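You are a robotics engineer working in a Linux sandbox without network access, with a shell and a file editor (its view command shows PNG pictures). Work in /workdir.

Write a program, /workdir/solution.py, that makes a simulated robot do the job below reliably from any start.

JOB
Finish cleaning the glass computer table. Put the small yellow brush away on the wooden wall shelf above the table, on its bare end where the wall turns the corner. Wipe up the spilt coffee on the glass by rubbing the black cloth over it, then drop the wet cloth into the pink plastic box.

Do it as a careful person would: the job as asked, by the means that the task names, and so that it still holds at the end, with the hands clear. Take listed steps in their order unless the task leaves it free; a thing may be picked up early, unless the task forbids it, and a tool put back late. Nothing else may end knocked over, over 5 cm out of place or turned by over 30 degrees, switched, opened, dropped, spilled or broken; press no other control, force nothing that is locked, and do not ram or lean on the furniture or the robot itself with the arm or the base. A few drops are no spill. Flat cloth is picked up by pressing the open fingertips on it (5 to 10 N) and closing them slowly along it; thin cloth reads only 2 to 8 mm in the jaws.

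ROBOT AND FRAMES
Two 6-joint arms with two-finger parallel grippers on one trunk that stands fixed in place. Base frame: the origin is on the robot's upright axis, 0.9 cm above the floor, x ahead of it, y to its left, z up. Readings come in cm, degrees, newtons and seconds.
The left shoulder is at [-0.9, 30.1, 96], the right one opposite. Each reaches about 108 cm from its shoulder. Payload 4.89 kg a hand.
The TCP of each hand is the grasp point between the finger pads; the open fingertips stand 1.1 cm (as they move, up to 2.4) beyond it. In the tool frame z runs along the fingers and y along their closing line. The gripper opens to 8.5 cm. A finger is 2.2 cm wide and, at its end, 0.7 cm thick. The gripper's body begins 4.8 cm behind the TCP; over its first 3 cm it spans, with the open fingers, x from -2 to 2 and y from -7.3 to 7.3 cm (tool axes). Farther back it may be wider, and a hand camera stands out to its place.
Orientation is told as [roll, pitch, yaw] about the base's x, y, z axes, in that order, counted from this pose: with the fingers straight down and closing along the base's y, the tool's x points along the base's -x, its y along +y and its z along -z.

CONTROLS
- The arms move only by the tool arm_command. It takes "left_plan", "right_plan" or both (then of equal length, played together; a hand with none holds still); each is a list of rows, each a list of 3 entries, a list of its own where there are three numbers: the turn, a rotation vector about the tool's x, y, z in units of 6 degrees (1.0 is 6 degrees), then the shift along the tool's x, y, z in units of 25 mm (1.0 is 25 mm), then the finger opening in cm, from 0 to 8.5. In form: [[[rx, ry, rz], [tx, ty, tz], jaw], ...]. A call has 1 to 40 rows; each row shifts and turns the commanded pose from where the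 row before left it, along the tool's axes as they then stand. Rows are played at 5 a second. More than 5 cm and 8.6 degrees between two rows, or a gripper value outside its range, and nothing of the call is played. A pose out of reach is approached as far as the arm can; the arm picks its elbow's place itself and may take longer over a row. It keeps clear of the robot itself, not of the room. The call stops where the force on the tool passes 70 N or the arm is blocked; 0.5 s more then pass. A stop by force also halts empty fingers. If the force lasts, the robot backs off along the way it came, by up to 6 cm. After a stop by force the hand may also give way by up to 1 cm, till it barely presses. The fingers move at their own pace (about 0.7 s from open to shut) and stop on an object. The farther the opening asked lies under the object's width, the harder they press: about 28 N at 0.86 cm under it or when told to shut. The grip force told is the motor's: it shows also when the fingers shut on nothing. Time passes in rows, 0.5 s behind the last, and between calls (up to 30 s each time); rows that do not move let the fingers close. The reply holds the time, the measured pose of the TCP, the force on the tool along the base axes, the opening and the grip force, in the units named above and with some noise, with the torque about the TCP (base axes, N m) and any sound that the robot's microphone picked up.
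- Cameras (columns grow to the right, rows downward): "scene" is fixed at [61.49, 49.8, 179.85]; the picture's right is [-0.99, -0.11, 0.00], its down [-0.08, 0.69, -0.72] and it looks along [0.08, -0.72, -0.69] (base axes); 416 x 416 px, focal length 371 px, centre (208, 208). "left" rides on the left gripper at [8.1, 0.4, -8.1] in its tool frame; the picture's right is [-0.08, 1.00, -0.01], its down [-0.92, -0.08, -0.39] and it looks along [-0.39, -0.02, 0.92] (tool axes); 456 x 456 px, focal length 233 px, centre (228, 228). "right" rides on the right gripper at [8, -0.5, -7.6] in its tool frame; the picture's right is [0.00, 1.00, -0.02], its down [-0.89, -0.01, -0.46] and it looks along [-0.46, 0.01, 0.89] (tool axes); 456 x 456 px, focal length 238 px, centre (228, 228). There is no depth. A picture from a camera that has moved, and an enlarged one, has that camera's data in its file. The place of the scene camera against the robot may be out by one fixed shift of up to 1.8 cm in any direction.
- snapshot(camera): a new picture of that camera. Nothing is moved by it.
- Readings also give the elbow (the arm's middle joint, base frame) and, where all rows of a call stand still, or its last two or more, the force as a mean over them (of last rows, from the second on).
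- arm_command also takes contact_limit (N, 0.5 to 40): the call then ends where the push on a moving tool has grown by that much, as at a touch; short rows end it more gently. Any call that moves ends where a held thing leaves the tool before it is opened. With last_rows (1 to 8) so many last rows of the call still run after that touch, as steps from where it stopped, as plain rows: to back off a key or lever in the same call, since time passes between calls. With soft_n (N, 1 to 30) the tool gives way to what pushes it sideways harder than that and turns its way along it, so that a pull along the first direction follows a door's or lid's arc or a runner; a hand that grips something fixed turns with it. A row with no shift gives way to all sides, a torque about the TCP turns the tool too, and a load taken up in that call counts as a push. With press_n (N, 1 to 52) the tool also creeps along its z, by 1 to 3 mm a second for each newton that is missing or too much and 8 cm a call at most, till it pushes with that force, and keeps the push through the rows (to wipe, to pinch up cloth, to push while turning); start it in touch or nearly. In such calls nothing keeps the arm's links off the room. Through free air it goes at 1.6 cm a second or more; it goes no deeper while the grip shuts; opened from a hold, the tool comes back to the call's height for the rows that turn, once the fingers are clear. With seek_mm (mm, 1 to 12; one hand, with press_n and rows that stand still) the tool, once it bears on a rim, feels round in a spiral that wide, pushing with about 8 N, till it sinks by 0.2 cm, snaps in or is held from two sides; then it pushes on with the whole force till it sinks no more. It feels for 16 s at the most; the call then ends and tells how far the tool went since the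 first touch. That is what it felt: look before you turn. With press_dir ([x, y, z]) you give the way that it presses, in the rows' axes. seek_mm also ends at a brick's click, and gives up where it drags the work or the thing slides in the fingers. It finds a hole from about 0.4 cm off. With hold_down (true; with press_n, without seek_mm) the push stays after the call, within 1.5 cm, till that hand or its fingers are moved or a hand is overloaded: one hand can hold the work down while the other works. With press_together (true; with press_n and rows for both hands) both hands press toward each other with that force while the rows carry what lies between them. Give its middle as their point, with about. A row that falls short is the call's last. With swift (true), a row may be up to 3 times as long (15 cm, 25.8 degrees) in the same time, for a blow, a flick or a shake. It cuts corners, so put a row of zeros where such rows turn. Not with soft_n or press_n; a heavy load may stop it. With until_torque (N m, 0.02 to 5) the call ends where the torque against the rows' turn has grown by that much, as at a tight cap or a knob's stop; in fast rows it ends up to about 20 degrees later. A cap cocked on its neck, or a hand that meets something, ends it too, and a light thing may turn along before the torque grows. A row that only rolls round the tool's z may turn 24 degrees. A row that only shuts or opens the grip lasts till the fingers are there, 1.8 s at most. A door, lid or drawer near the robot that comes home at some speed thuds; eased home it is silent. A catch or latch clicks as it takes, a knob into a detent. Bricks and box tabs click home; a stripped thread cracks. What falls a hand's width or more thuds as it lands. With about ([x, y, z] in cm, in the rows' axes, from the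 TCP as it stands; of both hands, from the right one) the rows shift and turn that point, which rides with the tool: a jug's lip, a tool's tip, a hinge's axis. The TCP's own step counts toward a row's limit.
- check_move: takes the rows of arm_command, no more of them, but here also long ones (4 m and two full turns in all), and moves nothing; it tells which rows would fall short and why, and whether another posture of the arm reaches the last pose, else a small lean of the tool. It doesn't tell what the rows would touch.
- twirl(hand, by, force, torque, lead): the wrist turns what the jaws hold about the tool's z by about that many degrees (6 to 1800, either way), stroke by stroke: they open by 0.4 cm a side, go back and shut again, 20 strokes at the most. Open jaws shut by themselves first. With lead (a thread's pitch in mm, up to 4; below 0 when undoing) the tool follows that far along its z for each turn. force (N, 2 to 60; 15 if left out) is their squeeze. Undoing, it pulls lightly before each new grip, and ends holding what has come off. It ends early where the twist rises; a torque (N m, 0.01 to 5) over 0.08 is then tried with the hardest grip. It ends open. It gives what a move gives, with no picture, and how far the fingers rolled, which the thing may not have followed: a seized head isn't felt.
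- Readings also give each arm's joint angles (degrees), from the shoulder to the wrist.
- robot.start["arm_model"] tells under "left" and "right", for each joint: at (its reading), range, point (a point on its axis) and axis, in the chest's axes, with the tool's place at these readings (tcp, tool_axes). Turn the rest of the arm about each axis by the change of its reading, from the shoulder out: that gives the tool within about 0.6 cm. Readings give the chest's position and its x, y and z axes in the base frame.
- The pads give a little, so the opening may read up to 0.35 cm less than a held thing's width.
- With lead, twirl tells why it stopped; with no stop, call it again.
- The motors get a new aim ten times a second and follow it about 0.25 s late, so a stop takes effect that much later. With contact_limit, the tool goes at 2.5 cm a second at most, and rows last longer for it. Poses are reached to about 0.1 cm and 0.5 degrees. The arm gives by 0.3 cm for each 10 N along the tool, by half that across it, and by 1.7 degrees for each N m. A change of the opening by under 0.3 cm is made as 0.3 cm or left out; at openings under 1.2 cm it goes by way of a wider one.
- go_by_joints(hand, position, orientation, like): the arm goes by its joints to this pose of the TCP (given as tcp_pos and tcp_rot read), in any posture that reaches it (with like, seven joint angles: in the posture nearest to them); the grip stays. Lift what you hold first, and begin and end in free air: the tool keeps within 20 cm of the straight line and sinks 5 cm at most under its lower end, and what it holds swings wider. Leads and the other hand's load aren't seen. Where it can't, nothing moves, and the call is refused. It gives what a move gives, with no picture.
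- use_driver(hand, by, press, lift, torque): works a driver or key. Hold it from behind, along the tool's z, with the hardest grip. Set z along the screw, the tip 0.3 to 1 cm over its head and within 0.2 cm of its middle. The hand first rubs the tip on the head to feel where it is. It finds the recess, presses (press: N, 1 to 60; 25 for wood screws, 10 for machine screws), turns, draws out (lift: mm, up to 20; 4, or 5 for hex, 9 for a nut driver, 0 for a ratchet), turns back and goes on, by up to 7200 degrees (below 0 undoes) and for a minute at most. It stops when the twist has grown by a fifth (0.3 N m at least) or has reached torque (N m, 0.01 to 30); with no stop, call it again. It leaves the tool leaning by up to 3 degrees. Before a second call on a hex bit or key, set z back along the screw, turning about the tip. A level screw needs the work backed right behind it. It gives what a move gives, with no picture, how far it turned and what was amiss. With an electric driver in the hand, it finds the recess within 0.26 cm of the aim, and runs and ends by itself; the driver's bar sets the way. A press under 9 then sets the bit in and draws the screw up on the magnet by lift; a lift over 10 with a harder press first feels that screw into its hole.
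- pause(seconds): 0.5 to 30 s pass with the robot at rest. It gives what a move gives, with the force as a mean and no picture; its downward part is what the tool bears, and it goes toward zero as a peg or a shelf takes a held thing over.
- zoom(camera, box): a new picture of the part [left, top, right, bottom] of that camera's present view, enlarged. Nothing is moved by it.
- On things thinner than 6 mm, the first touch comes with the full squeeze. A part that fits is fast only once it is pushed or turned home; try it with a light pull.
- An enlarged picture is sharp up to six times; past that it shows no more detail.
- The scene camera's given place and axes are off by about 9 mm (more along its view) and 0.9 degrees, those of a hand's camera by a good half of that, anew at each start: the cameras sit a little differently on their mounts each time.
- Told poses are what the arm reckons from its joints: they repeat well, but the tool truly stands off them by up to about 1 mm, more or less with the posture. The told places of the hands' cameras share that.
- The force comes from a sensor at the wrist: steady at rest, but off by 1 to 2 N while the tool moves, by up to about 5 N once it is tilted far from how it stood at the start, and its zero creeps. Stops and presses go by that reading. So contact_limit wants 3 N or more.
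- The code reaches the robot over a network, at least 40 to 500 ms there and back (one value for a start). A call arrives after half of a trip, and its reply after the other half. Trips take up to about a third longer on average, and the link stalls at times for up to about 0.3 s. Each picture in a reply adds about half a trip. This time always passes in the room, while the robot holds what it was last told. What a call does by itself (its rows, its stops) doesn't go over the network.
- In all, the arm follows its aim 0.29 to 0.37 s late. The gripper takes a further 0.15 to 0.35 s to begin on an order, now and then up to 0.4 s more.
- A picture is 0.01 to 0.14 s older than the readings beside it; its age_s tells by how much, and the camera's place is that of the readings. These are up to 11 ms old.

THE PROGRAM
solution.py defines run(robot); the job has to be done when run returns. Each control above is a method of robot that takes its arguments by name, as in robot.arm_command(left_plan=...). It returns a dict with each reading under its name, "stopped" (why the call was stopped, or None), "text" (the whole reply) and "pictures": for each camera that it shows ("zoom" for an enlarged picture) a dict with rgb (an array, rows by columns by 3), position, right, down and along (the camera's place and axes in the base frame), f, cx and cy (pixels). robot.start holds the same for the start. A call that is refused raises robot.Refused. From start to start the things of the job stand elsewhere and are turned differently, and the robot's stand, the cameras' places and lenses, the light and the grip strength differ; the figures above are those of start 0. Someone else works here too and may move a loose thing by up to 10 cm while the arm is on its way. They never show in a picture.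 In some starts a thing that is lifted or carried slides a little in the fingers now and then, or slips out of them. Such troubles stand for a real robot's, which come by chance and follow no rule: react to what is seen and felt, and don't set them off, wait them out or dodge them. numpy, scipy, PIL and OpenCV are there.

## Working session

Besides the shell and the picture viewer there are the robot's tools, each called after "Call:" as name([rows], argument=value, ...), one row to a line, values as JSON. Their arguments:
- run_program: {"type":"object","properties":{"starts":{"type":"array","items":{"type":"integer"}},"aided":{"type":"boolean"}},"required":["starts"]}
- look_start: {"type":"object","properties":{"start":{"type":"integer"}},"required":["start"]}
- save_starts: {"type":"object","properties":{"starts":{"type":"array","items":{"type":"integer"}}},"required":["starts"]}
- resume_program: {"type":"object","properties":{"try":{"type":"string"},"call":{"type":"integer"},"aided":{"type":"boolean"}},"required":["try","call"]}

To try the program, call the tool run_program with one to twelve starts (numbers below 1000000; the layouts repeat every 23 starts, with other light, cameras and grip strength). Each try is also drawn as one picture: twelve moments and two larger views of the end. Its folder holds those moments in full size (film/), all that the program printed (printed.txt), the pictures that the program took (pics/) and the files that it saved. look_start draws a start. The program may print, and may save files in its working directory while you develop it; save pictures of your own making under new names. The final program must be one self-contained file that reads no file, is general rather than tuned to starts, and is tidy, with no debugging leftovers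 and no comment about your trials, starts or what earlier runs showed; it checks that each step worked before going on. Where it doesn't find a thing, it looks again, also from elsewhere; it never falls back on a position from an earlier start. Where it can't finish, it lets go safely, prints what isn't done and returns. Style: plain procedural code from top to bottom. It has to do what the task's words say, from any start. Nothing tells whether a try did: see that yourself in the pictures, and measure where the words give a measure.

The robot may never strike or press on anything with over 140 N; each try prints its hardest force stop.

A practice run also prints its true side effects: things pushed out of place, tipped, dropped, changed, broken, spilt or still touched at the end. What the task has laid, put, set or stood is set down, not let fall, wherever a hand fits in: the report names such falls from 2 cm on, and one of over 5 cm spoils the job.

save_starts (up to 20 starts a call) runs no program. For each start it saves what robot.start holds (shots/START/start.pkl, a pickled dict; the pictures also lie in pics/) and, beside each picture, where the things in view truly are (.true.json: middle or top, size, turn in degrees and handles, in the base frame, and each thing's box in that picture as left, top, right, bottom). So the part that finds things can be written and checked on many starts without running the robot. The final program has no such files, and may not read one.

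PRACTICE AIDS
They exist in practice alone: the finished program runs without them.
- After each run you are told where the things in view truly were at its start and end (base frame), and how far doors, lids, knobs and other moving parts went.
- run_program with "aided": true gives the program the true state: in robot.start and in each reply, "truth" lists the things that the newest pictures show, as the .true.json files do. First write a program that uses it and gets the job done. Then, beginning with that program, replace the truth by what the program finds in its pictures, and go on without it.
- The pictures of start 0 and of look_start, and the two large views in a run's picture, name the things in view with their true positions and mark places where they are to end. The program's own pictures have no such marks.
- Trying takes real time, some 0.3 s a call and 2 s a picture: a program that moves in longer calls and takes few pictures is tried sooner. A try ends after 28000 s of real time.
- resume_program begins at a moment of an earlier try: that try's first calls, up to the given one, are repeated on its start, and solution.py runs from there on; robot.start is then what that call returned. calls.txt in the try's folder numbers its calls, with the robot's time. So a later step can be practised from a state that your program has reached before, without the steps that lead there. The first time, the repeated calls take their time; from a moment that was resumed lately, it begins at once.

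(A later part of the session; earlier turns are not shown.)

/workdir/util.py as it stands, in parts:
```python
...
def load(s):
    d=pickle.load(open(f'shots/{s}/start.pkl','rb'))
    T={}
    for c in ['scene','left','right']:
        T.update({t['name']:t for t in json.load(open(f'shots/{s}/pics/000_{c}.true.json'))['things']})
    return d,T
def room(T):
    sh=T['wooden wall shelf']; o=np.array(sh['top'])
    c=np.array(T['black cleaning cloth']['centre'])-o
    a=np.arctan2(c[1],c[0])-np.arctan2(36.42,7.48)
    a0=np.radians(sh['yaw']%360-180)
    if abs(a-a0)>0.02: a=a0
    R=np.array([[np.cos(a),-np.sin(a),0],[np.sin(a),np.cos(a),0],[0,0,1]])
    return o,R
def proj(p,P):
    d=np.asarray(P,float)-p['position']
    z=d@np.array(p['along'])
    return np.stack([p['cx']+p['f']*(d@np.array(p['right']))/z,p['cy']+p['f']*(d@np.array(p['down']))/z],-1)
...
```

View /workdir/pics/m1.png

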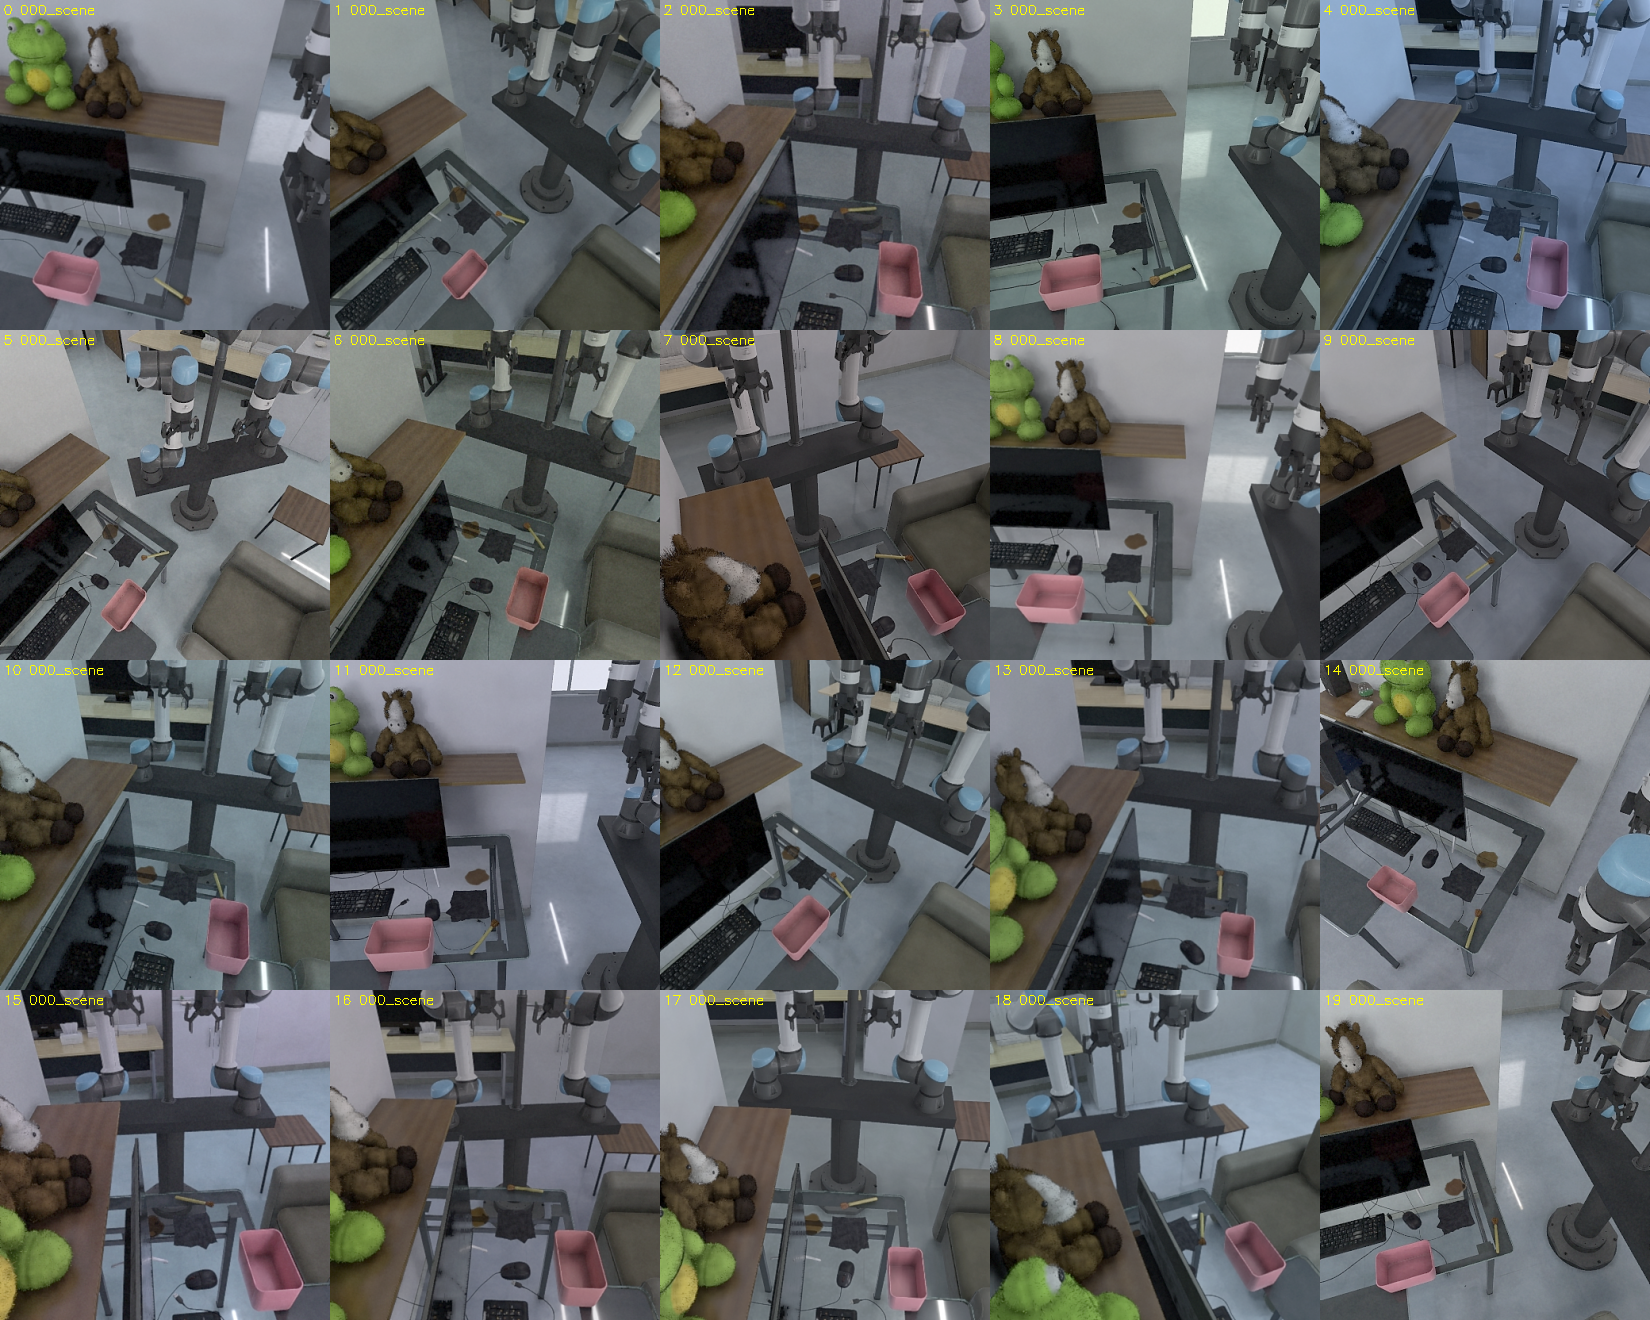

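View /workdir/pics/m.png

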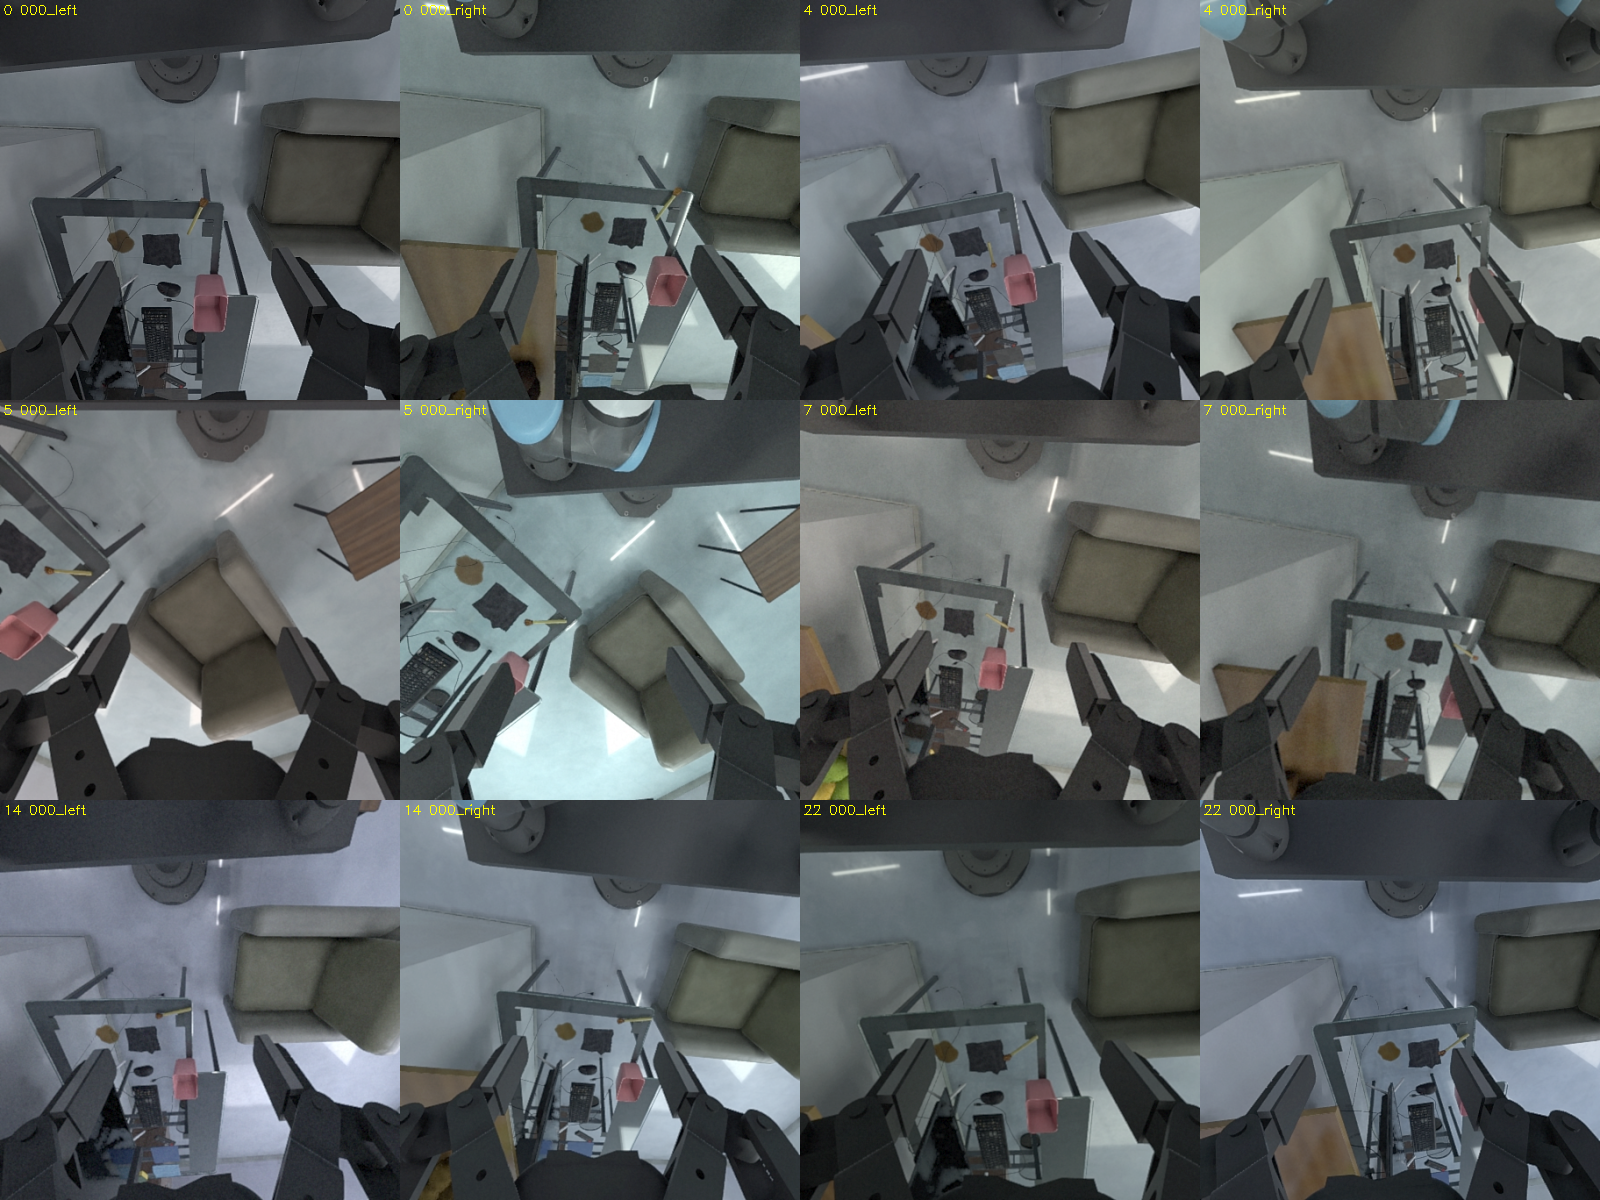

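```bash
cd /workdir; python3 t4.py | tail -23; cat > t6.py <<'E'
from util import *
np.set_printoptions(precision=2,suppress=True,linewidth=150)
out={}
for s in range(40):
    d,T=load(s);o,R=room(T)
    b=T['small yellow brush'];bx=[t for n,t in T.items() if 'pink' in n][0]
    u=np.array([np.cos(np.radians(b['yaw'])),np.sin(np.radians(b['yaw'])),0])
    pts={'brush':np.array(b['centre']),'tuft+':np.array(b['centre'])+u*6.5,'tuft-':np.array(b['centre'])-u*6.5,'box':np.array(bx['centre']),'wood':o+R@[-6,4,0],'coffee':o+R@[4.5,20.5,-41.1],'cloth':o+R@[7.4,36.4,-41],'frame':o+R@[-9,30,-42],'floor':o+R@[0,28,-41]}
    for c,p in d['pictures'].items():
        L=np.log(cv2.GaussianBlur(p['rgb'].astype(np.float32),(0,0),.8)+4)
        F=np.dstack([L[...,0]-L[...,1],L[...,1]-L[...,2],L[...,1]])
        br=F[...,2]>np.median(F[...,2]);F-=np.median(F[br],axis=0)
        for n,P in pts.items():
            x,y=proj(p,P).astype(int)
            if 6<x<F.shape[1]-6 and 6<y<F.shape[0]-6:
                W=F[y-4:y+5,x-4:x+5].reshape(-1,3)
                if n[:4] in('brus','tuft'): v=np.median(W[np.argsort(-W[:,1]-W[:,0])[:6]],axis=0)
                else: v=np.median(W,axis=0)
                out.setdefault((n,c=='scene'),[]).append(v)
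for k in sorted(out):
    v=np.array(out[k]);print(k,len(v),*[np.percentile(v[:,i],[2,15,50,85,98]) for i in range(3)])
print(b,bx,list(T))
E
python3 t6.py
```

```text
0 brush R 0 L 0 cloth L 0 pud L 25 box L 25 25 R None clear [-5.0, -3.4, -1.3, 0.4]
1 brush R 0 L 0 cloth L 0 pud L 15 box L 10 10 R None clear [-1.4, 0.8, 3.1, 5.4]
2 brush R 0 L 0 cloth L 5 pud L 40 box L 30 30 R None clear [-0.3, 1.9, 4.3, 6.7]
3 brush R 0 L 0 cloth L 0 pud L 15 box L 10 10 R None clear [-3.1, -0.4, 1.9, 4.1]
4 brush R 35 L 0 cloth L 0 pud L 15 box L 10 10 R None clear [-0.4, 1.5, 3.7, 6.1]
5 brush R 0 L None cloth L None pud L None box L None None R 0 clear [-5.0, -5.0, -3.7, -3.7]
6 brush R 5 L 0 cloth L 0 pud L 15 box L 15 15 R None clear [-0.1, 1.6, 3.8, 6.1]
7 brush R 0 L 0 cloth L 10 pud L None box L 45 50 R None clear [-3.4, -0.6, 1.8, 4.0]
8 brush R 0 L 0 cloth L 0 pud L 15 box L 15 15 R None clear [-3.4, -1.0, 1.2, 3.2]
9 brush R 15 L 0 cloth L 0 pud L 25 box L 20 20 R None clear [-2.2, 0.4, 2.7, 5.0]
10 brush R 10 L 0 cloth L 0 pud L 30 box L 30 30 R None clear [-0.5, 1.6, 3.9, 6.3]
11 brush R 5 L 0 cloth L 0 pud L 20 box L 15 15 R None clear [-0.9, 1.3, 3.6, 6.0]
12 brush R 0 L 0 cloth L 0 pud L 20 box L 20 25 R None clear [-4.4, -1.7, 0.6, 2.5]
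13 brush R 0 L 0 cloth L 0 pud L 10 box L 10 10 R None clear [-2.9, -0.6, 1.7, 3.8]
14 brush R 0 L 0 cloth L 10 pud L None box L 40 40 R None clear [-3.8, -0.7, 1.8, 4.0]
15 brush R 0 L 0 cloth L 0 pud L 20 box L 25 25 R None clear [-0.7, 1.0, 3.1, 5.4]
16 brush R 0 L 0 cloth L 0 pud L 35 box L 30 30 R None clear [-5.0, -2.6, -0.2, 1.6]
17 brush R 0 L 0 cloth L 0 pud L 20 box L 25 25 R None clear [3.8, 3.7, 5.6, 8.0]
18 brush R 20 L 0 cloth L 0 pud L 5 box L 5 5 R None clear [-0.8, 1.1, 3.4, 5.7]
19 brush R 0 L 0 cloth L 0 pud L 20 box L 25 25 R None clear [1.6, 2.7, 4.8, 7.2]
20 brush R 0 L 0 cloth L 0 pud L 15 box L 10 10 R None clear [-3.4, -0.7, 1.7, 3.8]
21 brush R 5 L 0 cloth L 0 pud L 20 box L 20 20 R None clear [-4.4, -1.7, 0.7, 2.6]
22 brush R None L 0 cloth L 0 pud L 20 box L 15 15 R None clear [-0.4, 1.5, 3.8, 6.2]
('box', False) 79 [0.01 0.06 0.61 0.7  0.74] [-0.13 -0.07 -0.    0.05  0.08] [-1.45 -1.22 -0.73 -0.53 -0.43]
('box', True) 40 [0.48 0.52 0.57 0.67 0.7 ] [-0.14 -0.09 -0.03  0.01  0.02] [-0.79 -0.67 -0.47 -0.32 -0.26]
('brush', False) 80 [0.06 0.07 0.09 0.13 0.17] [0.24 0.32 0.4  0.49 0.56] [-0.45 -0.29 -0.09  0.09  0.21]
('brush', True) 40 [0.01 0.05 0.08 0.11 0.12] [0.02 0.41 0.45 0.52 0.59] [-0.97 -0.46 -0.06  0.11  0.19]
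('cloth', False) 79 [-0.01  0.02  0.04  0.08  0.12] [-0.09 -0.07 -0.04 -0.01  0.02] [-1.48 -1.43 -1.36 -1.25 -1.16]
('cloth', True) 40 [-0.03  0.    0.02  0.05  0.1 ] [-0.1  -0.09 -0.07 -0.05 -0.02] [-1.66 -1.57 -1.45 -1.36 -1.24]
('coffee', False) 78 [0.19 0.27 0.31 0.38 0.43] [0.19 0.33 0.44 0.56 0.72] [-1.1  -1.04 -0.95 -0.77 -0.65]
('coffee', True) 40 [-0.    0.23  0.29  0.35  0.42] [-0.02  0.23  0.37  0.51  0.63] [-2.26 -1.48 -1.09 -0.91 -0.77]
('floor', False) 78 [-0.06 -0.04 -0.03 -0.02 -0.02] [-0.03 -0.02 -0.01  0.    0.01] [-0.18 -0.11 -0.04  0.02  0.08]
('floor', True) 40 [-0.08 -0.05 -0.02  0.    0.02] [-0.07 -0.04 -0.01  0.03  0.06] [-1.41 -1.27 -0.45 -0.15 -0.08]
('frame', False) 79 [-0.06 -0.05 -0.02  0.01  0.05] [-0.04 -0.02  0.01  0.04  0.07] [-0.91 -0.78 -0.68 -0.56 -0.53]
('frame', True) 40 [-0.08 -0.07 -0.04 -0.01  0.02] [-0.04 -0.03 -0.01  0.01  0.1 ] [-1.6  -1.06 -0.91 -0.76 -0.56]
('tuft+', False) 80 [0.05 0.32 0.39 0.46 0.51] [0.06 0.3  0.45 0.66 0.78] [-1.22 -1.02 -0.81 -0.51 -0.35]
('tuft+', True) 40 [-0.01  0.13  0.37  0.45  0.52] [-0.01  0.36  0.51  0.64  0.73] [-1.28 -0.98 -0.73 -0.52 -0.22]
('tuft-', False) 80 [0.01 0.05 0.08 0.12 0.16] [0.09 0.2  0.31 0.42 0.49] [-0.57 -0.22 -0.03  0.09  0.21]
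('tuft-', True) 40 [-0.04 -0.01  0.05  0.1   0.25] [-0.01  0.04  0.31  0.47  0.56] [-1.2  -0.93 -0.18  0.02  0.14]
('wood', False) 47 [-0.    0.05  0.27  0.36  0.4 ] [0.01 0.04 0.25 0.38 0.5 ] [-1.55 -0.97 -0.68 -0.47 -0.3 ]
('wood', True) 40 [0.2  0.24 0.27 0.3  0.36] [0.17 0.21 0.27 0.32 0.44] [-0.77 -0.73 -0.64 -0.53 -0.47]
{'name': 'small yellow brush', 'centre': [59.6, -3.8, 76.2], 'size': [12.2, 1.2, 1.2], 'yaw': -105.0, 'tilt': 0, 'foot_top_z': [75.6, 76.9], 'box': [279, 222, 315, 233]} {'name': 'pink plastic box', 'centre': [101.3, 3.7, 81.5], 'size': [12.8, 20.2, 11.7], 'yaw': -97.0, 'tilt': 0, 'foot_top_z': [75.6, 87.3], 'box': [286, 323, 307, 367]} ['small yellow brush', 'wooden wall shelf', 'black cleaning cloth', 'pink plastic box']
```

```bash
mkdir -p /workdir/src; cd /workdir/src; cat > a_core.py <<'E'
"""Put the brush on the shelf, wipe up the coffee, drop the cloth into the box.

Lengths are in cm and angles in degrees. A pose is six numbers: the place of the shut
fingertips, the lean of the fingers from straight down toward x and y, and the heading.
The room frame starts at the free front corner of the shelf, with x along the shelf and
y away from the wall; its z is that of the base frame.
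"""
import itertools

import cv2
import numpy as np
from scipy.optimize import least_squares
from scipy.spatial.transform import Rotation as Rot

HANDS = ('left', 'right')
OTHER = {'left': 'right', 'right': 'left'}
UP = np.array([0.0, 0.0, 1.0])
DOWN = np.diag([-1.0, 1.0, -1.0])
STILL = [0.0, 0.0, 0.0]

# The robot's build.
SHOULDER = {'left': np.array([6.0, 42.0, 96.0]), 'right': np.array([6.0, -42.0, 96.0])}
INWARD = {'left': -1.0, 'right': 1.0}
UPPER_ARM, FOREARM, WRIST_SIDE, WRIST_LINK, HAND_LENGTH, TIP = 42.5, 39.2, 13.3, 10.0, 26.6, 2.4
LONGEST_REACH, SHORTEST_REACH, WIDEST_ROLL = 79.5, 22.0, 165.0

S = {}  # all that is known in this run


# ---------------------------------------------------------------- geometry

def unit(v):
    return v / (np.linalg.norm(v, axis=-1, keepdims=True) + 1e-9)


def wrap(angle):
    return (angle + 180) % 360 - 180


def bearing(v):
    return np.degrees(np.arctan2(v[..., 1], v[..., 0]))


def heading(angle):
    a = np.radians(angle)
    return np.stack([np.cos(a), np.sin(a), 0 * a], -1)


def turn(angle):
    return np.column_stack([heading(angle), heading(angle + 90), UP])


def to_room(points):
    return (points - S['corner']) @ turn(S['yaw'])


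def from_room(points):
    return np.asarray(points, float) @ turn(S['yaw']).T + S['corner']


def raised(q, by):
    return q + [0, 0, by, 0, 0, 0]


def tool_axes(q):
    q = np.atleast_2d(q)
    lean = Rot.from_rotvec(np.radians(np.c_[q[:, 4], -q[:, 3], np.zeros(len(q))]))
    return (lean * Rot.from_rotvec(np.outer(np.radians(q[:, 5]), UP))).as_matrix() @ DOWN


def arm_heading(hand, wrist):
    """Heading of the upright plane in which the forearm lies."""
    v = wrist - SHOULDER[hand]
    side = np.minimum(WRIST_SIDE / np.linalg.norm(v[..., :2], axis=-1), 1)
    return bearing(v) - INWARD[hand] * np.degrees(np.arcsin(side))


def make_pose(hand, point, toward, lean, head):
    """The heading is counted within the wrist's range, so poses can be blended linearly."""
    plane = arm_heading(hand, point)
    return np.r_[point, lean * heading(toward)[:2], plane + wrap(head - plane)]


# ---------------------------------------------------------------- moving

def call(name, **args):
    reply = getattr(S['robot'], name)(**args)
    if 'left_tcp_pos' in reply:
        S['now'] = reply
    return reply


def pose(hand):
    axes = Rot.from_euler('xyz', S['now'][hand + '_tcp_rot'], degrees=True).as_matrix() @ DOWN
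    tip = np.array(S['now'][hand + '_tcp_pos']) + TIP * axes[:, 2]
    toward, lean = bearing(axes[:, 2]), np.degrees(np.arccos(np.clip(-axes[2, 2], -1, 1)))
    rest = tool_axes(make_pose(hand, tip, toward, lean, 0.0))[0].T @ axes
    return make_pose(hand, tip, toward, lean, -bearing(rest[:, 0]))


def plan_rows(hand, way, step):
    rows, a = [], pose(hand)
    for b in way:
        swing = np.linalg.norm(b[3:5] - a[3:5])
        shift = np.linalg.norm(b[:3] - a[:3]) + TIP * np.radians(swing)
        count = int(np.ceil(max(shift / step, (swing + abs(b[5] - a[5])) / 8.2, 1)))
        q = np.linspace(a, b, count + 1)
        axes = tool_axes(q)
        tcp = q[:, :3] - TIP * axes[:, :, 2]
        for i in range(count):
            spin = np.degrees(Rot.from_matrix(axes[i].T @ axes[i + 1]).as_rotvec())
            rows.append([(spin / 6).tolist(), ((tcp[i + 1] - tcp[i]) @ axes[i] / 2.5).tolist(), S['jaw'][hand]])
        a = b
    return rows


def move_hands(ways, step=4.5, **options):
    """Move one or both hands through poses; returns why it stopped early, or None."""
    plans = {hand: plan_rows(hand, way, step) for hand, way in ways.items()}
    count = max(len(rows) for rows in plans.values())
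    for hand, rows in plans.items():
        rows += [[STILL, STILL, S['jaw'][hand]]] * (count - len(rows))
    for i in range(0, count, 40):
        reply = call('arm_command', **{hand + '_plan': rows[i:i + 40] for hand, rows in plans.items()}, **options)
        if reply['stopped']:
            return reply['stopped']
    return None


def move(hand, way, step=4.5, **options):
    return move_hands({hand: way}, step, **options)


def set_jaw(hand, openings, **options):
    S['jaw'][hand] = openings[-1]
    call('arm_command', **{hand + '_plan': [[STILL, STILL, jaw] for jaw in openings]}, **options)


E
cat > b_plan.py <<'E'
# ---------------------------------------------------------------- reach and clearance

def arm_shape(hand, q, jaw):
    """Balls that cover hand and arm at each pose, their radii, and the spare reach."""
    axes = tool_axes(q)
    wrist = q[:, :3] - HAND_LENGTH * axes[:, :, 2]
    normal = heading(arm_heading(hand, wrist) + 90)
    inward = INWARD[hand] * normal
    link = unit(np.cross(axes[:, :, 2], normal))
    knuckle = wrist - WRIST_LINK * link
    cuff = knuckle - WRIST_SIDE * inward
    span = np.linalg.norm(cuff - SHOULDER[hand], axis=1)
    line = unit(cuff - SHOULDER[hand])
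    bent = np.clip(span, 5, UPPER_ARM + FOREARM - 0.1)[:, None]
    part = (UPPER_ARM ** 2 - FOREARM ** 2 + bent ** 2) / (2 * bent)
    elbow = SHOULDER[hand] + part * line + np.sqrt(UPPER_ARM ** 2 - part ** 2) * np.cross(line, normal)
    roll = np.degrees(np.arccos(np.clip(-np.sum(axes[:, :, 0] * link, axis=1), -1, 1)))
    spare = np.min([LONGEST_REACH - span, span - SHORTEST_REACH, (WIDEST_ROLL - roll) / 5], axis=0)

    finger = [(jaw / 2 + 0.3, -1.2, 1.1), (jaw / 2 + 0.5, -3.6, 1.2), (jaw / 3 + 2.4, -7.0, 2.0), (5.0, -10.4, 2.0)]
    local = [(0, side * y, z, r) for y, z, r in finger for side in (-1, 1)]
    local += [(0, 0, z, 4.2) for z in (-12.5, -18, -23, -28.5)]
    local += [(*S['lens'][hand] + [0.5, 0, -1.5], 2.9)]
    local = np.array(local)
    balls = [q[:, :3] + axes @ point for point in local[:, :3]]
    balls += [wrist - 5 * link, knuckle - 1.5 * link, cuff + 6 * inward, cuff - 1.5 * inward]
    balls += [cuff + t * (elbow - cuff) for t in np.linspace(0, 0.8, 9)]
    radii = [*local[:, 3]] + [4.3] * 13
    balls += [elbow] + [elbow + 13.8 * inward + t * (SHOULDER[hand] - elbow) for t in (0, 0.2, 0.4, 0.6)]
    return np.stack(balls, 1), np.array(radii + [6.0] * 5), spare


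def obstacles():
    """Blocks to keep out of, each as origin, heading, low corner and high corner."""
    depth, shelf, table, box = S['depth'], S['shelf'], S['table'], S['box']
    blocks = [([0, -depth, shelf - 3], [300, 0, shelf]),  # the shelf
              ([depth, -depth, shelf], [300, 3, shelf + 50]),  # what stands on it, past the bare end
              ([-15, -300, 0], [300, -depth, 300]),  # the wall
              ([-10, -depth, 0], [300, 100, table])]  # the table
    if 'spill' in S:  # what stands on the table beyond the spill
        far, side = to_room(S['spill']).max(0)[:2]
        blocks.append(([far + 5.5, -depth, 0], [300, side - 2, shelf + 10]))
    blocks = [(S['corner'], S['yaw'], low, high) for low, high in blocks]
    return blocks + [(box[:3], box[3], box[4:] * [-0.5, -0.5, 0], box[4:] * [0.5, 0.5, 1])]


def margins(hand, q, jaw):
    """Spare reach, and the gap to the nearest obstacle, for an array of poses."""
    balls, radii, spare = arm_shape(hand, q.reshape(-1, 6), jaw)
    gap = np.full(len(balls), np.inf)
    for origin, angle, low, high in obstacles():
        p = (balls - origin) @ turn(angle)
        outside = np.maximum(np.maximum(low - p, p - high), 0)
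        apart = np.linalg.norm(outside, axis=-1) - radii
        on_top = (outside[:, :4, :2].max(-1) == 0) & (p[:, :4, 2] > high[2] - 1)
        apart[:, :4][on_top] = np.inf  # the fingers may touch a top
        gap = np.minimum(gap, apart.min(1))
    return spare.reshape(q.shape[:-1]), gap.reshape(q.shape[:-1])


def choose(hand, poses, costs, jaw, shifts):
    """The cheapest pose that is reachable and clear at all these shifts, and its cost."""
    poses = np.array(poses)
    spare, gap = margins(hand, poses[:, None] + np.pad(np.array(shifts, float), ((0, 0), (0, 3))), jaw)
    spare, gap = spare.min(1), gap.min(1)
    roll = np.abs(poses[:, 5] - arm_heading(hand, poses[:, :3]))
    costs = costs + (np.linalg.norm(poses[:, 3:5], axis=1) / 20) ** 2 + roll / 90
    costs = costs + 0.4 * np.maximum(4.5 - gap, 0) ** 2 + 0.4 * np.maximum(1.5 - spare, 0) ** 2
    costs[(spare < 0) | (gap < 1.2)] = np.inf
    best = int(np.argmin(costs))
    return (poses[best] if np.isfinite(costs[best]) else None), costs[best]


E
cd ..; cat > t7.py <<'E'
from util import *
import time
np.set_printoptions(precision=1,suppress=True,linewidth=170)
exec(open('src/a_core.py').read()+open('src/b_plan.py').read())
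def setup(s):
    d,T=load(s);o,R=room(T);S.clear();S['yaw']=bearing(R[:,0]);S['corner']=(o+R@[-15.5,14,0])*[1,1,0];S['shelf']=o[2];S['table']=o[2]-41.1;S['depth']=29
    b=T['pink plastic box'];S['box']=np.r_[b['centre'][:2],S['table'],b['yaw']+90,b['size'][1],b['size'][0],b['size'][2]]
    S['lens']={h:np.array([8,0,-10.1]) for h in HANDS}
    pud=o+R@[4.5,20.5,-41.1];S['spill']=pud+5.3*heading(np.arange(0,360,10.))
    return T,o,R,pud
def show(h,q,c,jaw,sh):
    if q is None: return '   --   '
    sp,g=margins(h,q+np.pad(np.array(sh,float),((0,0),(0,3))),jaw)
    return 'c%.1f to%.0f l%.0f r%.0f g%.1f s%.1f'%(c,wrap(bearing(q[3:5])-S['yaw']),np.hypot(*q[3:5]),wrap(q[5]-bearing(q[3:5])),g.min(),sp.min())
if __name__=='__main__':
  for s in range(23):
    T,o,R,pud=setup(s);out=[];t=time.time()
    for h,ang in (('left',90),('left',60),('right',90)):
        sh=[turn(S['yaw']+ang)@[a,b,0] for a in (-8.5,8.5) for b in (-3.5,3.5)]
        P=[make_pose(h,pud+UP*.3,to,l,to+r) for to in np.arange(0,360,15.)+S['yaw'] for l in range(1,57,5) for r in (0,45,-45,90,-90,150,-150)]
        out.append(show(h,*choose(h,P,0,0,sh),0,sh))
    print(s,' | '.join(out),round(time.time()-t,1))
E
python3 t7.py
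```

```text
0 c3.5 to-45 l31 r45 g3.4 s0.6 | c2.0 to-30 l26 r0 g3.6 s1.9 | c5.4 to0 l36 r45 g2.4 s16.5 0.6
1 c1.4 to-45 l21 r0 g4.4 s0.8 | c1.1 to-30 l16 r0 g3.4 s1.4 | c1.8 to0 l21 r0 g3.3 s14.4 0.5
2 c11.5 to-45 l51 r150 g1.8 s0.4 | c4.8 to-45 l36 r45 g3.0 s0.8 | c1.2 to0 l21 r0 g4.1 s13.8 0.5
3 c1.8 to-30 l26 r0 g4.1 s1.6 | c1.3 to-45 l16 r0 g3.4 s1.1 | c2.3 to15 l26 r0 g3.4 s20.9 0.5
4 c1.4 to-45 l21 r0 g4.4 s1.0 | c1.1 to-30 l16 r0 g3.4 s1.7 | c1.4 to0 l21 r0 g3.9 s12.1 0.5
5    --    |    --    |    --    0.5
6 c1.5 to-45 l21 r0 g4.4 s0.8 | c1.1 to-30 l16 r-0 g3.4 s1.6 | c1.3 to15 l21 r0 g4.0 s12.3 0.5
7    --    | c9.5 to-45 l46 r150 g2.3 s0.1 | c2.4 to15 l26 r0 g3.3 s22.4 0.5
8 c1.4 to-30 l21 r0 g4.8 s0.6 | c1.1 to-30 l16 r0 g3.4 s1.7 | c3.0 to15 l26 r0 g2.7 s18.7 0.6
9 c4.7 to-45 l36 r45 g3.0 s1.0 | c2.3 to-45 l26 r0 g3.6 s0.9 | c1.8 to0 l26 r0 g4.1 s18.7 0.5
10 c5.3 to-45 l36 r45 g3.0 s0.1 | c2.9 to-45 l26 r-0 g3.6 s0.2 | c1.3 to0 l21 r0 g3.9 s13.5 0.5
11 c2.0 to-45 l26 r0 g4.1 s1.0 | c1.5 to-30 l21 r0 g3.5 s1.7 | c1.5 to0 l21 r0 g3.6 s14.3 0.5
12 c2.6 to-45 l26 r0 g4.1 s0.2 | c1.5 to-30 l21 r0 g3.5 s1.2 | c3.4 to15 l31 r0 g3.0 s20.6 0.5
13 c0.8 to-30 l16 r0 g5.0 s0.9 | c1.1 to-30 l16 r0 g3.4 s3.9 | c2.4 to15 l26 r0 g3.2 s17.9 0.5
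14    --    |    --    | c2.4 to0 l26 r0 g3.2 s22.0 0.5
15 c2.6 to-45 l26 r0 g4.1 s0.3 | c1.5 to-30 l21 r-0 g3.5 s1.5 | c1.5 to15 l21 r0 g3.6 s12.2 0.5
16 c7.0 to-45 l41 r45 g2.2 s0.6 | c3.3 to-45 l31 r45 g3.4 s1.1 | c4.4 to-15 l36 r45 g3.0 s17.6 0.5
17 c1.9 to-30 l26 r0 g4.1 s0.9 | c1.5 to-30 l21 r0 g3.5 s2.3 | c0.7 to15 l16 r0 g4.2 s4.8 0.5
18 c0.7 to-30 l16 r-0 g5.0 s1.8 | c1.1 to-30 l16 r-0 g3.4 s4.6 | c1.5 to15 l21 r0 g3.6 s13.8 0.5
19 c3.2 to-60 l31 r45 g3.4 s0.9 | c1.6 to-30 l21 r0 g3.5 s0.9 | c1.0 to15 l16 r0 g3.7 s7.6 0.5
20 c1.9 to-30 l26 r0 g4.1 s1.1 | c1.5 to-30 l21 r0 g3.5 s2.2 | c2.6 to15 l26 r0 g3.1 s22.2 0.5
21 c3.2 to-60 l31 r45 g3.4 s0.9 | c1.7 to-45 l21 r-0 g3.5 s1.0 | c3.4 to15 l31 r0 g3.0 s20.6 0.5
22 c2.0 to-45 l26 r0 g4.1 s0.9 | c1.5 to-30 l21 r0 g3.5 s1.7 | c1.3 to0 l21 r0 g3.9 s12.6 0.5
```

```bash
cd /workdir; cat > t8.py <<'E'
exec(open('t7.py').read().split("if __name__")[0])
for s in (5,28):
  T,o,R,pud=setup(s);print((SHOULDER['right']-o)@R,(SHOULDER['left']-o)@R)
  h='right'
  for SHORTEST_REACH in (22,18,14):
    for ang in (90,60,30,0,120,150):
        sh=[turn(S['yaw']+ang)@[a,b,0] for a in (-8,8) for b in (-3,3)]
        P=[make_pose(h,pud+UP*.3,to,l,to+r) for to in np.arange(-120,60,7.5)+S['yaw'] for l in range(1,62,4) for r in (0,45,-45,90,-90,135,-135,180)]
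        print(SHORTEST_REACH,ang,show(h,*choose(h,P,0,0,sh),0,sh),end=' | ')
    print()
SHORTEST_REACH=20
for x in (-4,0,4,8,11):
    for y in (12,15,18,22,28):
        p=o+R@[x,y,-40.8]
        P=[make_pose(h,p,to,l,to+r) for to in np.arange(-120,60,7.5)+S['yaw'] for l in range(1,62,4) for r in (0,45,-45,90,-90,135,-135,180)]
        print(x,y,show(h,*choose(h,P,0,0,[[0,0,0]]),0,[[0,0,0]]),end=' | ')
    print()
d,T=load(5);print([ (j['at'],j['range']) for j in d['arm_model']['right']['joints']] if 'joints' in d['arm_model']['right'] else d['arm_model']['right'])
E
python3 t8.py
```

```text
[-40.4  17.1 -20.4] [-106.4   69.   -20.4]
22 90 c12.7 to-82 l57 r-180 g1.6 s9.2 | 22 60 c13.0 to-90 l57 r-180 g1.5 s9.7 | 22 30 c12.4 to-68 l53 r-180 g1.4 s1.9 | 22 0 c9.3 to-68 l45 r90 g1.6 s0.6 | 22 120 c14.4 to-68 l61 r-180 g1.4 s8.3 | 22 150 c14.3 to-60 l61 r-180 g1.5 s2.8 | 
18 90 c12.7 to-82 l57 r-180 g1.6 s13.2 | 18 60 c13.0 to-90 l57 r-180 g1.5 s13.7 | 18 30 c12.4 to-68 l53 r-180 g1.4 s5.9 | 18 0 c8.9 to-68 l45 r90 g1.6 s4.6 | 18 120 c14.4 to-68 l61 r-180 g1.4 s8.3 | 18 150 c14.3 to-60 l61 r-180 g1.5 s6.3 | 
14 90 c12.7 to-82 l57 r-180 g1.6 s14.2 | 14 60 c13.0 to-90 l57 r-180 g1.5 s16.9 | 14 30 c12.4 to-68 l53 r-180 g1.4 s9.6 | 14 0 c8.9 to-68 l45 r90 g1.6 s8.6 | 14 120 c14.4 to-68 l61 r-180 g1.4 s8.3 | 14 150 c14.3 to-60 l61 r-180 g1.5 s6.3 | 
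[-40.4  17.1 -20.4] [-106.4   69.   -20.4]
22 90 c12.7 to-82 l57 r-180 g1.6 s9.2 | 22 60 c13.0 to-90 l57 r-180 g1.5 s9.7 | 22 30 c12.4 to-68 l53 r-180 g1.4 s1.9 | 22 0 c9.3 to-68 l45 r90 g1.6 s0.6 | 22 120 c14.4 to-68 l61 r-180 g1.4 s8.3 | 22 150 c14.3 to-60 l61 r-180 g1.5 s2.8 | 
18 90 c12.7 to-82 l57 r-180 g1.6 s13.2 | 18 60 c13.0 to-90 l57 r-180 g1.5 s13.7 | 18 30 c12.4 to-68 l53 r-180 g1.4 s5.9 | 18 0 c8.9 to-68 l45 r90 g1.6 s4.6 | 18 120 c14.4 to-68 l61 r-180 g1.4 s8.3 | 18 150 c14.3 to-60 l61 r-180 g1.5 s6.3 | 
14 90 c12.7 to-82 l57 r-180 g1.6 s14.2 | 14 60 c13.0 to-90 l57 r-180 g1.5 s16.9 | 14 30 c12.4 to-68 l53 r-180 g1.4 s9.6 | 14 0 c8.9 to-68 l45 r90 g1.6 s8.6 | 14 120 c14.4 to-68 l61 r-180 g1.4 s8.3 | 14 150 c14.3 to-60 l61 r-180 g1.5 s6.3 | 
-4 12 c0.1 to-30 l5 r0 g5.2 s2.6 | -4 15 c0.1 to-22 l5 r0 g4.9 s2.2 | -4 18 c0.1 to22 l5 r-45 g4.7 s2.2 | -4 22 c0.3 to30 l5 r-45 g3.8 s2.6 | -4 28 c0.6 to52 l13 r-45 g4.3 s1.1 | 
0 12 c0.5 to15 l13 r-45 g4.7 s3.1 | 0 15 c0.4 to22 l13 r-45 g4.4 s3.0 | 0 18 c0.6 to22 l13 r-45 g3.9 s2.7 | 0 22 c0.8 to30 l17 r-45 g4.3 s1.3 | 0 28 c1.6 to45 l21 r-45 g3.5 s1.5 | 
4 12 c1.2 to22 l21 r-45 g4.1 s4.4 | 4 15 c1.5 to22 l21 r-45 g3.6 s3.8 | 4 18 c1.8 to30 l25 r-45 g3.8 s2.6 | 4 22 c2.6 to38 l29 r-45 g3.4 s1.8 | 4 28 c1.8 to-90 l21 r90 g3.2 s17.4 | 
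8 12 c3.4 to22 l33 r-45 g3.2 s4.6 | 8 15 c3.9 to30 l33 r-45 g2.8 s4.9 | 8 18 c5.2 to38 l37 r-45 g2.4 s4.5 | 8 22 c4.3 to-90 l33 r90 g2.6 s20.5 | 8 28 c1.8 to-90 l21 r90 g3.2 s21.1 | 
11 12 c7.1 to30 l37 r-45 g1.5 s7.8 | 11 15 c9.3 to45 l45 r-45 g1.3 s9.0 | 11 18 c7.7 to-82 l41 r90 g1.7 s20.6 | 11 22 c4.5 to-82 l33 r90 g2.5 s21.4 | 11 28 c1.8 to-90 l21 r90 g3.2 s23.9 | 
{'at': [-13.29, -25.42, 0.0, 80.94, 55.67, 89.98, -13.42], 'range': [[-170.0, 170.0], [-95.0, 112.0], [0.0, 0.0], [2.0, 164.0], [-66.0, 273.0], [-170.0, 170.0], [-175.0, 175.0]], 'point': [[6.0, -42.0, 0.0], [9.17, -28.57, 0.0], [9.17, -28.57, 0.0], [-11.59, -37.13, 38.39], [19.85, -44.55, 60.58], [22.77, -32.19, 60.58], [32.53, -34.49, 50.61]], 'axis': [[0.0, 0.0, 1.0], [0.2298, 0.9732, 0.0], [0.0, 0.0, 0.0], [0.2298, 0.9732, 0.0], [-0.2298, -0.9732, 0.0], [-0.9732, 0.2298, -0.0028], [0.0028, -0.0002, -1.0]], 'slides': [False, False, False, False, False, False, False], 'tcp': [32.57, -34.5, 36.4], 'tool_axes': [[-1.0, -0.0024, -0.0028], [-0.0024, 1.0, -0.0003], [0.0028, -0.0002, -1.0]]}
```

```bash
cd /workdir/src; cat > c_see.py <<'E'
# ---------------------------------------------------------------- pictures

def tint(picture, camera):
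    """Add per pixel the redness, yellowness and brightness, as logs against the grey room."""
    light = np.log(cv2.GaussianBlur(np.asarray(picture['rgb'], np.float32), (0, 0), 0.9) + 4)
    tone = np.dstack([light[..., 0] - light[..., 1], light[..., 1] - light[..., 2], light[..., 1]])
    if camera not in S['grey']:
        S['grey'][camera] = np.median(tone[tone[..., 2] >= np.median(tone[..., 2])], axis=0)
    return {'tone': tone - S['grey'][camera], 'camera': camera, 'eye': np.array(picture['position'], float),
            'axes': np.column_stack([picture['right'], picture['down'], picture['along']]),
            'f': picture['f'], 'centre': np.array([picture['cx'], picture['cy']]) - 0.5}


def snapshot(camera):
    return tint(call('snapshot', camera=camera)['pictures'][camera], camera)


def project(view, points):
    p = (points - view['eye']) @ view['axes']
    return view['centre'] + view['f'] * p[..., :2] / np.maximum(p[..., 2:], 0.1)


def rays(view, pixels):
    flat = (pixels - view['centre']) / view['f']
    return unit(flat @ view['axes'][:, :2].T + view['axes'][:, 2])


def on_level(view, pixels, height):
    ray = rays(view, pixels)
    return view['eye'] + ray * (height - view['eye'][2]) / np.minimum(ray[..., 2:], -0.05)


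def crossing(eyes, points):
    """The place nearest to all lines from these eyes through these points."""
    across = [np.eye(3) - np.outer(d, d) for d in unit(np.array(points) - eyes)]
    return np.linalg.solve(sum(across), sum(a @ eye for a, eye in zip(across, eyes)))


def disc(radius):
    return cv2.getStructuringElement(cv2.MORPH_ELLIPSE, (2 * int(radius) + 1,) * 2)


def blobs(mask, least, opening=0):
    """Masks of the connected parts with at least so many pixels, largest first."""
    mask = cv2.morphologyEx(mask.astype(np.uint8), cv2.MORPH_OPEN, disc(opening))
    _, labels, stats, _ = cv2.connectedComponentsWithStats(mask)
    return [labels == i for i in np.argsort(-stats[:, 4]) if i and stats[i, 4] >= least]


def outline(mask):
    found = cv2.findContours(mask.astype(np.uint8), cv2.RETR_EXTERNAL, cv2.CHAIN_APPROX_NONE)[0]
    return max(found, key=len)[:, 0].astype(float)


def fit_block(outlines, guess, doubt, shape):
    """Fit x, y, bottom, heading, length, width and height of a block to its outlines."""
    ways = heading(np.arange(0, 360, 10.0))[:, :2].T

    def misfit(block):
        corners = block[:3] + (shape * block[4:]) @ turn(block[3]).T
        errors = [(block - guess) / doubt]
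        for view, pixels in outlines:
            scale = np.linalg.norm(guess[:3] - view['eye']) / view['f'] * (0.25 if view['camera'] == 'scene' else 1)
            errors.append(scale * ((project(view, corners) @ ways).max(0) - (pixels @ ways).max(0)))
        return np.concatenate(errors)

    fit = least_squares(misfit, guess, loss='soft_l1', f_scale=0.7)
    return fit.x, np.sqrt(np.mean(fit.fun[7:] ** 2))


# ---------------------------------------------------------------- finding the shelf and the box

def shelf_ends(view):
    """Square ends of wooden boards in a view, best first, as (block, outline).

    One view doesn't tell the distance, so the block is scaled to a usual shelf's depth.
    """
    red, yellow, bright = view['tone'].transpose(2, 0, 1)
    wood = (red > 0.11) & (yellow > 0.09) & (yellow > 0.4 * red) & (yellow < 3 * red) & (bright > -1.45)
    ends = []
    for blob in blobs(wood, 900, 2):
        pixels = outline(blob)
        cut = (pixels.min(1) < 2) | (pixels.max(1) > len(blob) - 3)
        edge = on_level(view, pixels, view['eye'][2] - 1) - view['eye']
        slopes = bearing(np.roll(edge, 9, 0) - np.roll(edge, -9, 0))[~cut]
        main = max(np.arange(90.0), key=lambda a: np.sum(np.abs(wrap(4 * (slopes - a))) < 14))
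        for angle in main + np.arange(0, 360, 90):
            p = edge @ turn(angle)
            start = p[:, 0].min()
            depth = np.ptp(p[p[:, 0] < start + 0.13, 1])
            near = p[:, 0] < start + depth / 2
            if cut[near].any() or np.ptp(p[:, 0]) < 0.6 * depth or depth < 0.15:
                continue
            low, high = p[near, 1].min(), p[near, 1].max()
            off = np.min([p[near, 0] - start, p[near, 1] - low, high - p[near, 1]], axis=0).mean() / depth
            if off < 0.055:
                middle = view['eye'] + turn(angle) @ [start + depth / 4, (low + high) / 2, -1] * SHELF_SIZE[1] / depth
                ends.append((near.sum() / (off + 0.02), np.r_[middle - UP, angle, SHELF_SIZE], pixels[near]))
    return [end[1:] for end in sorted(ends, key=lambda end: -end[0])]


def pink_outline(view):
    red, yellow, _ = view['tone'].transpose(2, 0, 1)
    parts = blobs((red > 0.3) & (yellow < 0.3 * red), 60, 1)
    if not parts or parts[0].sum() < 250:
        return None
    main = outline(parts[0])
    pixels = np.vstack([outline(part) for part in parts])
    return pixels[np.linalg.norm(pixels - main.mean(0), axis=1) < 1.2 * np.ptp(main, axis=0).max()]


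E
cd ..; cat > t9.py <<'E'
from util import *
np.set_printoptions(precision=1,suppress=True,linewidth=170)
SHELF_SIZE=np.array([14.5,29,2.3])
exec(open('src/a_core.py').read()+open('src/b_plan.py').read()+open('src/c_see.py').read())
for s in range(40):
    d,T=load(s);o,R=room(T);S.clear();S['grey']={}
    v=tint(d['pictures']['scene'],'scene')
    print(s,[((b[:3]-o)@R-[-8.25,-.5,-2],round(wrap(b[3]-bearing(R[:,0])),1).item(),len(px)) for b,px in shelf_ends(v)],pink_outline(v) is not None)
print(T['wooden wall shelf'])
E
python3 t9.py | sed 's/array//g'
```

```text
0 [(([ 0.2, -0.8,  0.1]), 0.9, 148)] True
1 [(([-0.1, -0.3,  0.8]), 1.9, 109)] True
2 [(([-3.4,  0.7, -0.8]), -1.6, 124), (([-119.6,  118.1,  -93.2]), 91.4, 64)] True
3 [(([-0.2,  4.5,  3.7]), -0.3, 115), (([10.4, 15.6,  5.2]), -90.3, 151)] True
4 [(([-4.7, -1.2, -2.2]), 0.8, 121)] True
5 [(([ 1.2, -0.1,  2. ]), -2.2, 104), (([-61.3, 100.6, -35.1]), 90.8, 97), (([-110.2,   37.9,    9.3]), -84.2, 75), (([-139.7,   22.3,  -10.6]), -174.2, 63)] True
6 [(([-1.6, -0.6,  1.8]), 0.0, 125), (([-53.9,  95.8, -35.8]), 90.0, 98)] True
7 [(([-2.3,  0.5,  1.7]), 0.9, 185)] True
8 [(([1.7, 0.7, 3.4]), 0.4, 127), (([10.2, 25.7, 13.6]), -89.6, 172)] True
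9 [(([-1. ,  0.5,  2.7]), 0.6, 106)] True
10 [(([-0.3, -0.5,  1. ]), -1.2, 128)] True
11 [(([ 8.8, 18.3,  6.6]), -87.1, 155), (([-1.4,  3.9,  3.4]), 2.9, 121)] True
12 [(([-1.4, -0.5,  0.8]), -0.6, 106), (([-104.7,   40.8,   -4. ]), -178.6, 74), (([-116.3,   37.7,   -2.2]), 1.4, 67)] True
13 [(([-7.3,  1.4, -4.2]), -0.5, 128), (([-88.3,  27.3,  -0.3]), -84.5, 88), (([-115.1,   18.1,  -13.6]), -174.5, 79), (([-208.4,  -37.8,  -49.3]), -89.5, 45)] True
14 [(([-0.7,  0.1,  1.3]), -1.9, 147)] True
15 [(([-5.1,  1.5, -0.9]), -0.6, 152), (([-52.1, 108.7, -41.5]), -90.6, 97), (([-45. , 101.8, -42. ]), 179.4, 102), (([-120.9,  137.6,  -77.7]), -0.6, 53)] True
16 [(([-4.8, -0.2, -1.4]), -0.9, 137), (([-121.6,  120.8,  -96.6]), 89.1, 60)] True
17 [] True
18 [(([ -47. ,    1.9, -124.7]), -120.7, 83)] True
19 [(([-2.1,  2.7,  3.5]), 0.7, 128)] True
20 [(([0.9, 0.4, 0.7]), -0.8, 126)] True
21 [(([-0.7,  1.8,  1.7]), -2.9, 143)] True
22 [(([-2.1,  2.1,  3.4]), -2.3, 145)] True
23 [] True
24 [(([-0.2, -1.2, -2.5]), 0.9, 134)] True
25 [(([-4.4, -1.3, -3.1]), 1.4, 151)] True
26 [(([ 0.6, -0.3,  2.2]), -1.3, 153)] True
27 [(([-3.2, -0.1, -2.1]), 0.8, 144), (([-170.9,  161.4, -114.7]), -0.2, 49), (([-119.4,  -34.9,  -13.9]), -79.2, 60)] True
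28 [(([-1.1, -1.5,  0.4]), 2.8, 121), (([-52.3,  98.2, -32.9]), 90.8, 110)] True
29 [(([1.1, 2.3, 4.7]), 1.0, 112)] True
30 [(([-0.1,  0. ,  1.2]), -1.1, 145)] True
31 [(([2.1, 1.4, 1.4]), -0.6, 119)] True
32 [(([-2.5, -2.1, -1.5]), -0.4, 195)] True
33 [(([-1.2,  0.7,  0.7]), 0.8, 131)] True
34 [(([-0.8,  0.3,  1. ]), -1.3, 136)] True
35 [(([-2.7, -0.5, -0.2]), 1.4, 135), (([-84.3,  14. ,  -2.3]), 98.4, 87), (([-77.5,  26.8,   0.3]), -81.6, 86), (([-113.8,   16.3,  -15.3]), -171.6, 76), (([-38.9,  -8.3,   9.4]), -179.6, 104), (([-110.4,   16.8,   -7.4]), 8.4, 75)] True
36 [(([-2.3,  0.4,  2.8]), -0.5, 166), (([-50.1, 102.1, -35.1]), -92.5, 106), (([-148.7,  146.4,  -98.9]), -2.5, 58)] True
37 [(([-2.9, -0.9,  3.6]), 0.1, 134)] True
38 [(([-0.3, -2.3,  1.3]), 1.4, 110)] True
39 [(([0.4, 4. , 6. ]), -1.9, 144)] True
{'name': 'wooden wall shelf', 'top': [65.9, -47.4, 116.7], 'size': [28.0, 24.0], 'yaw': 173.0}
```

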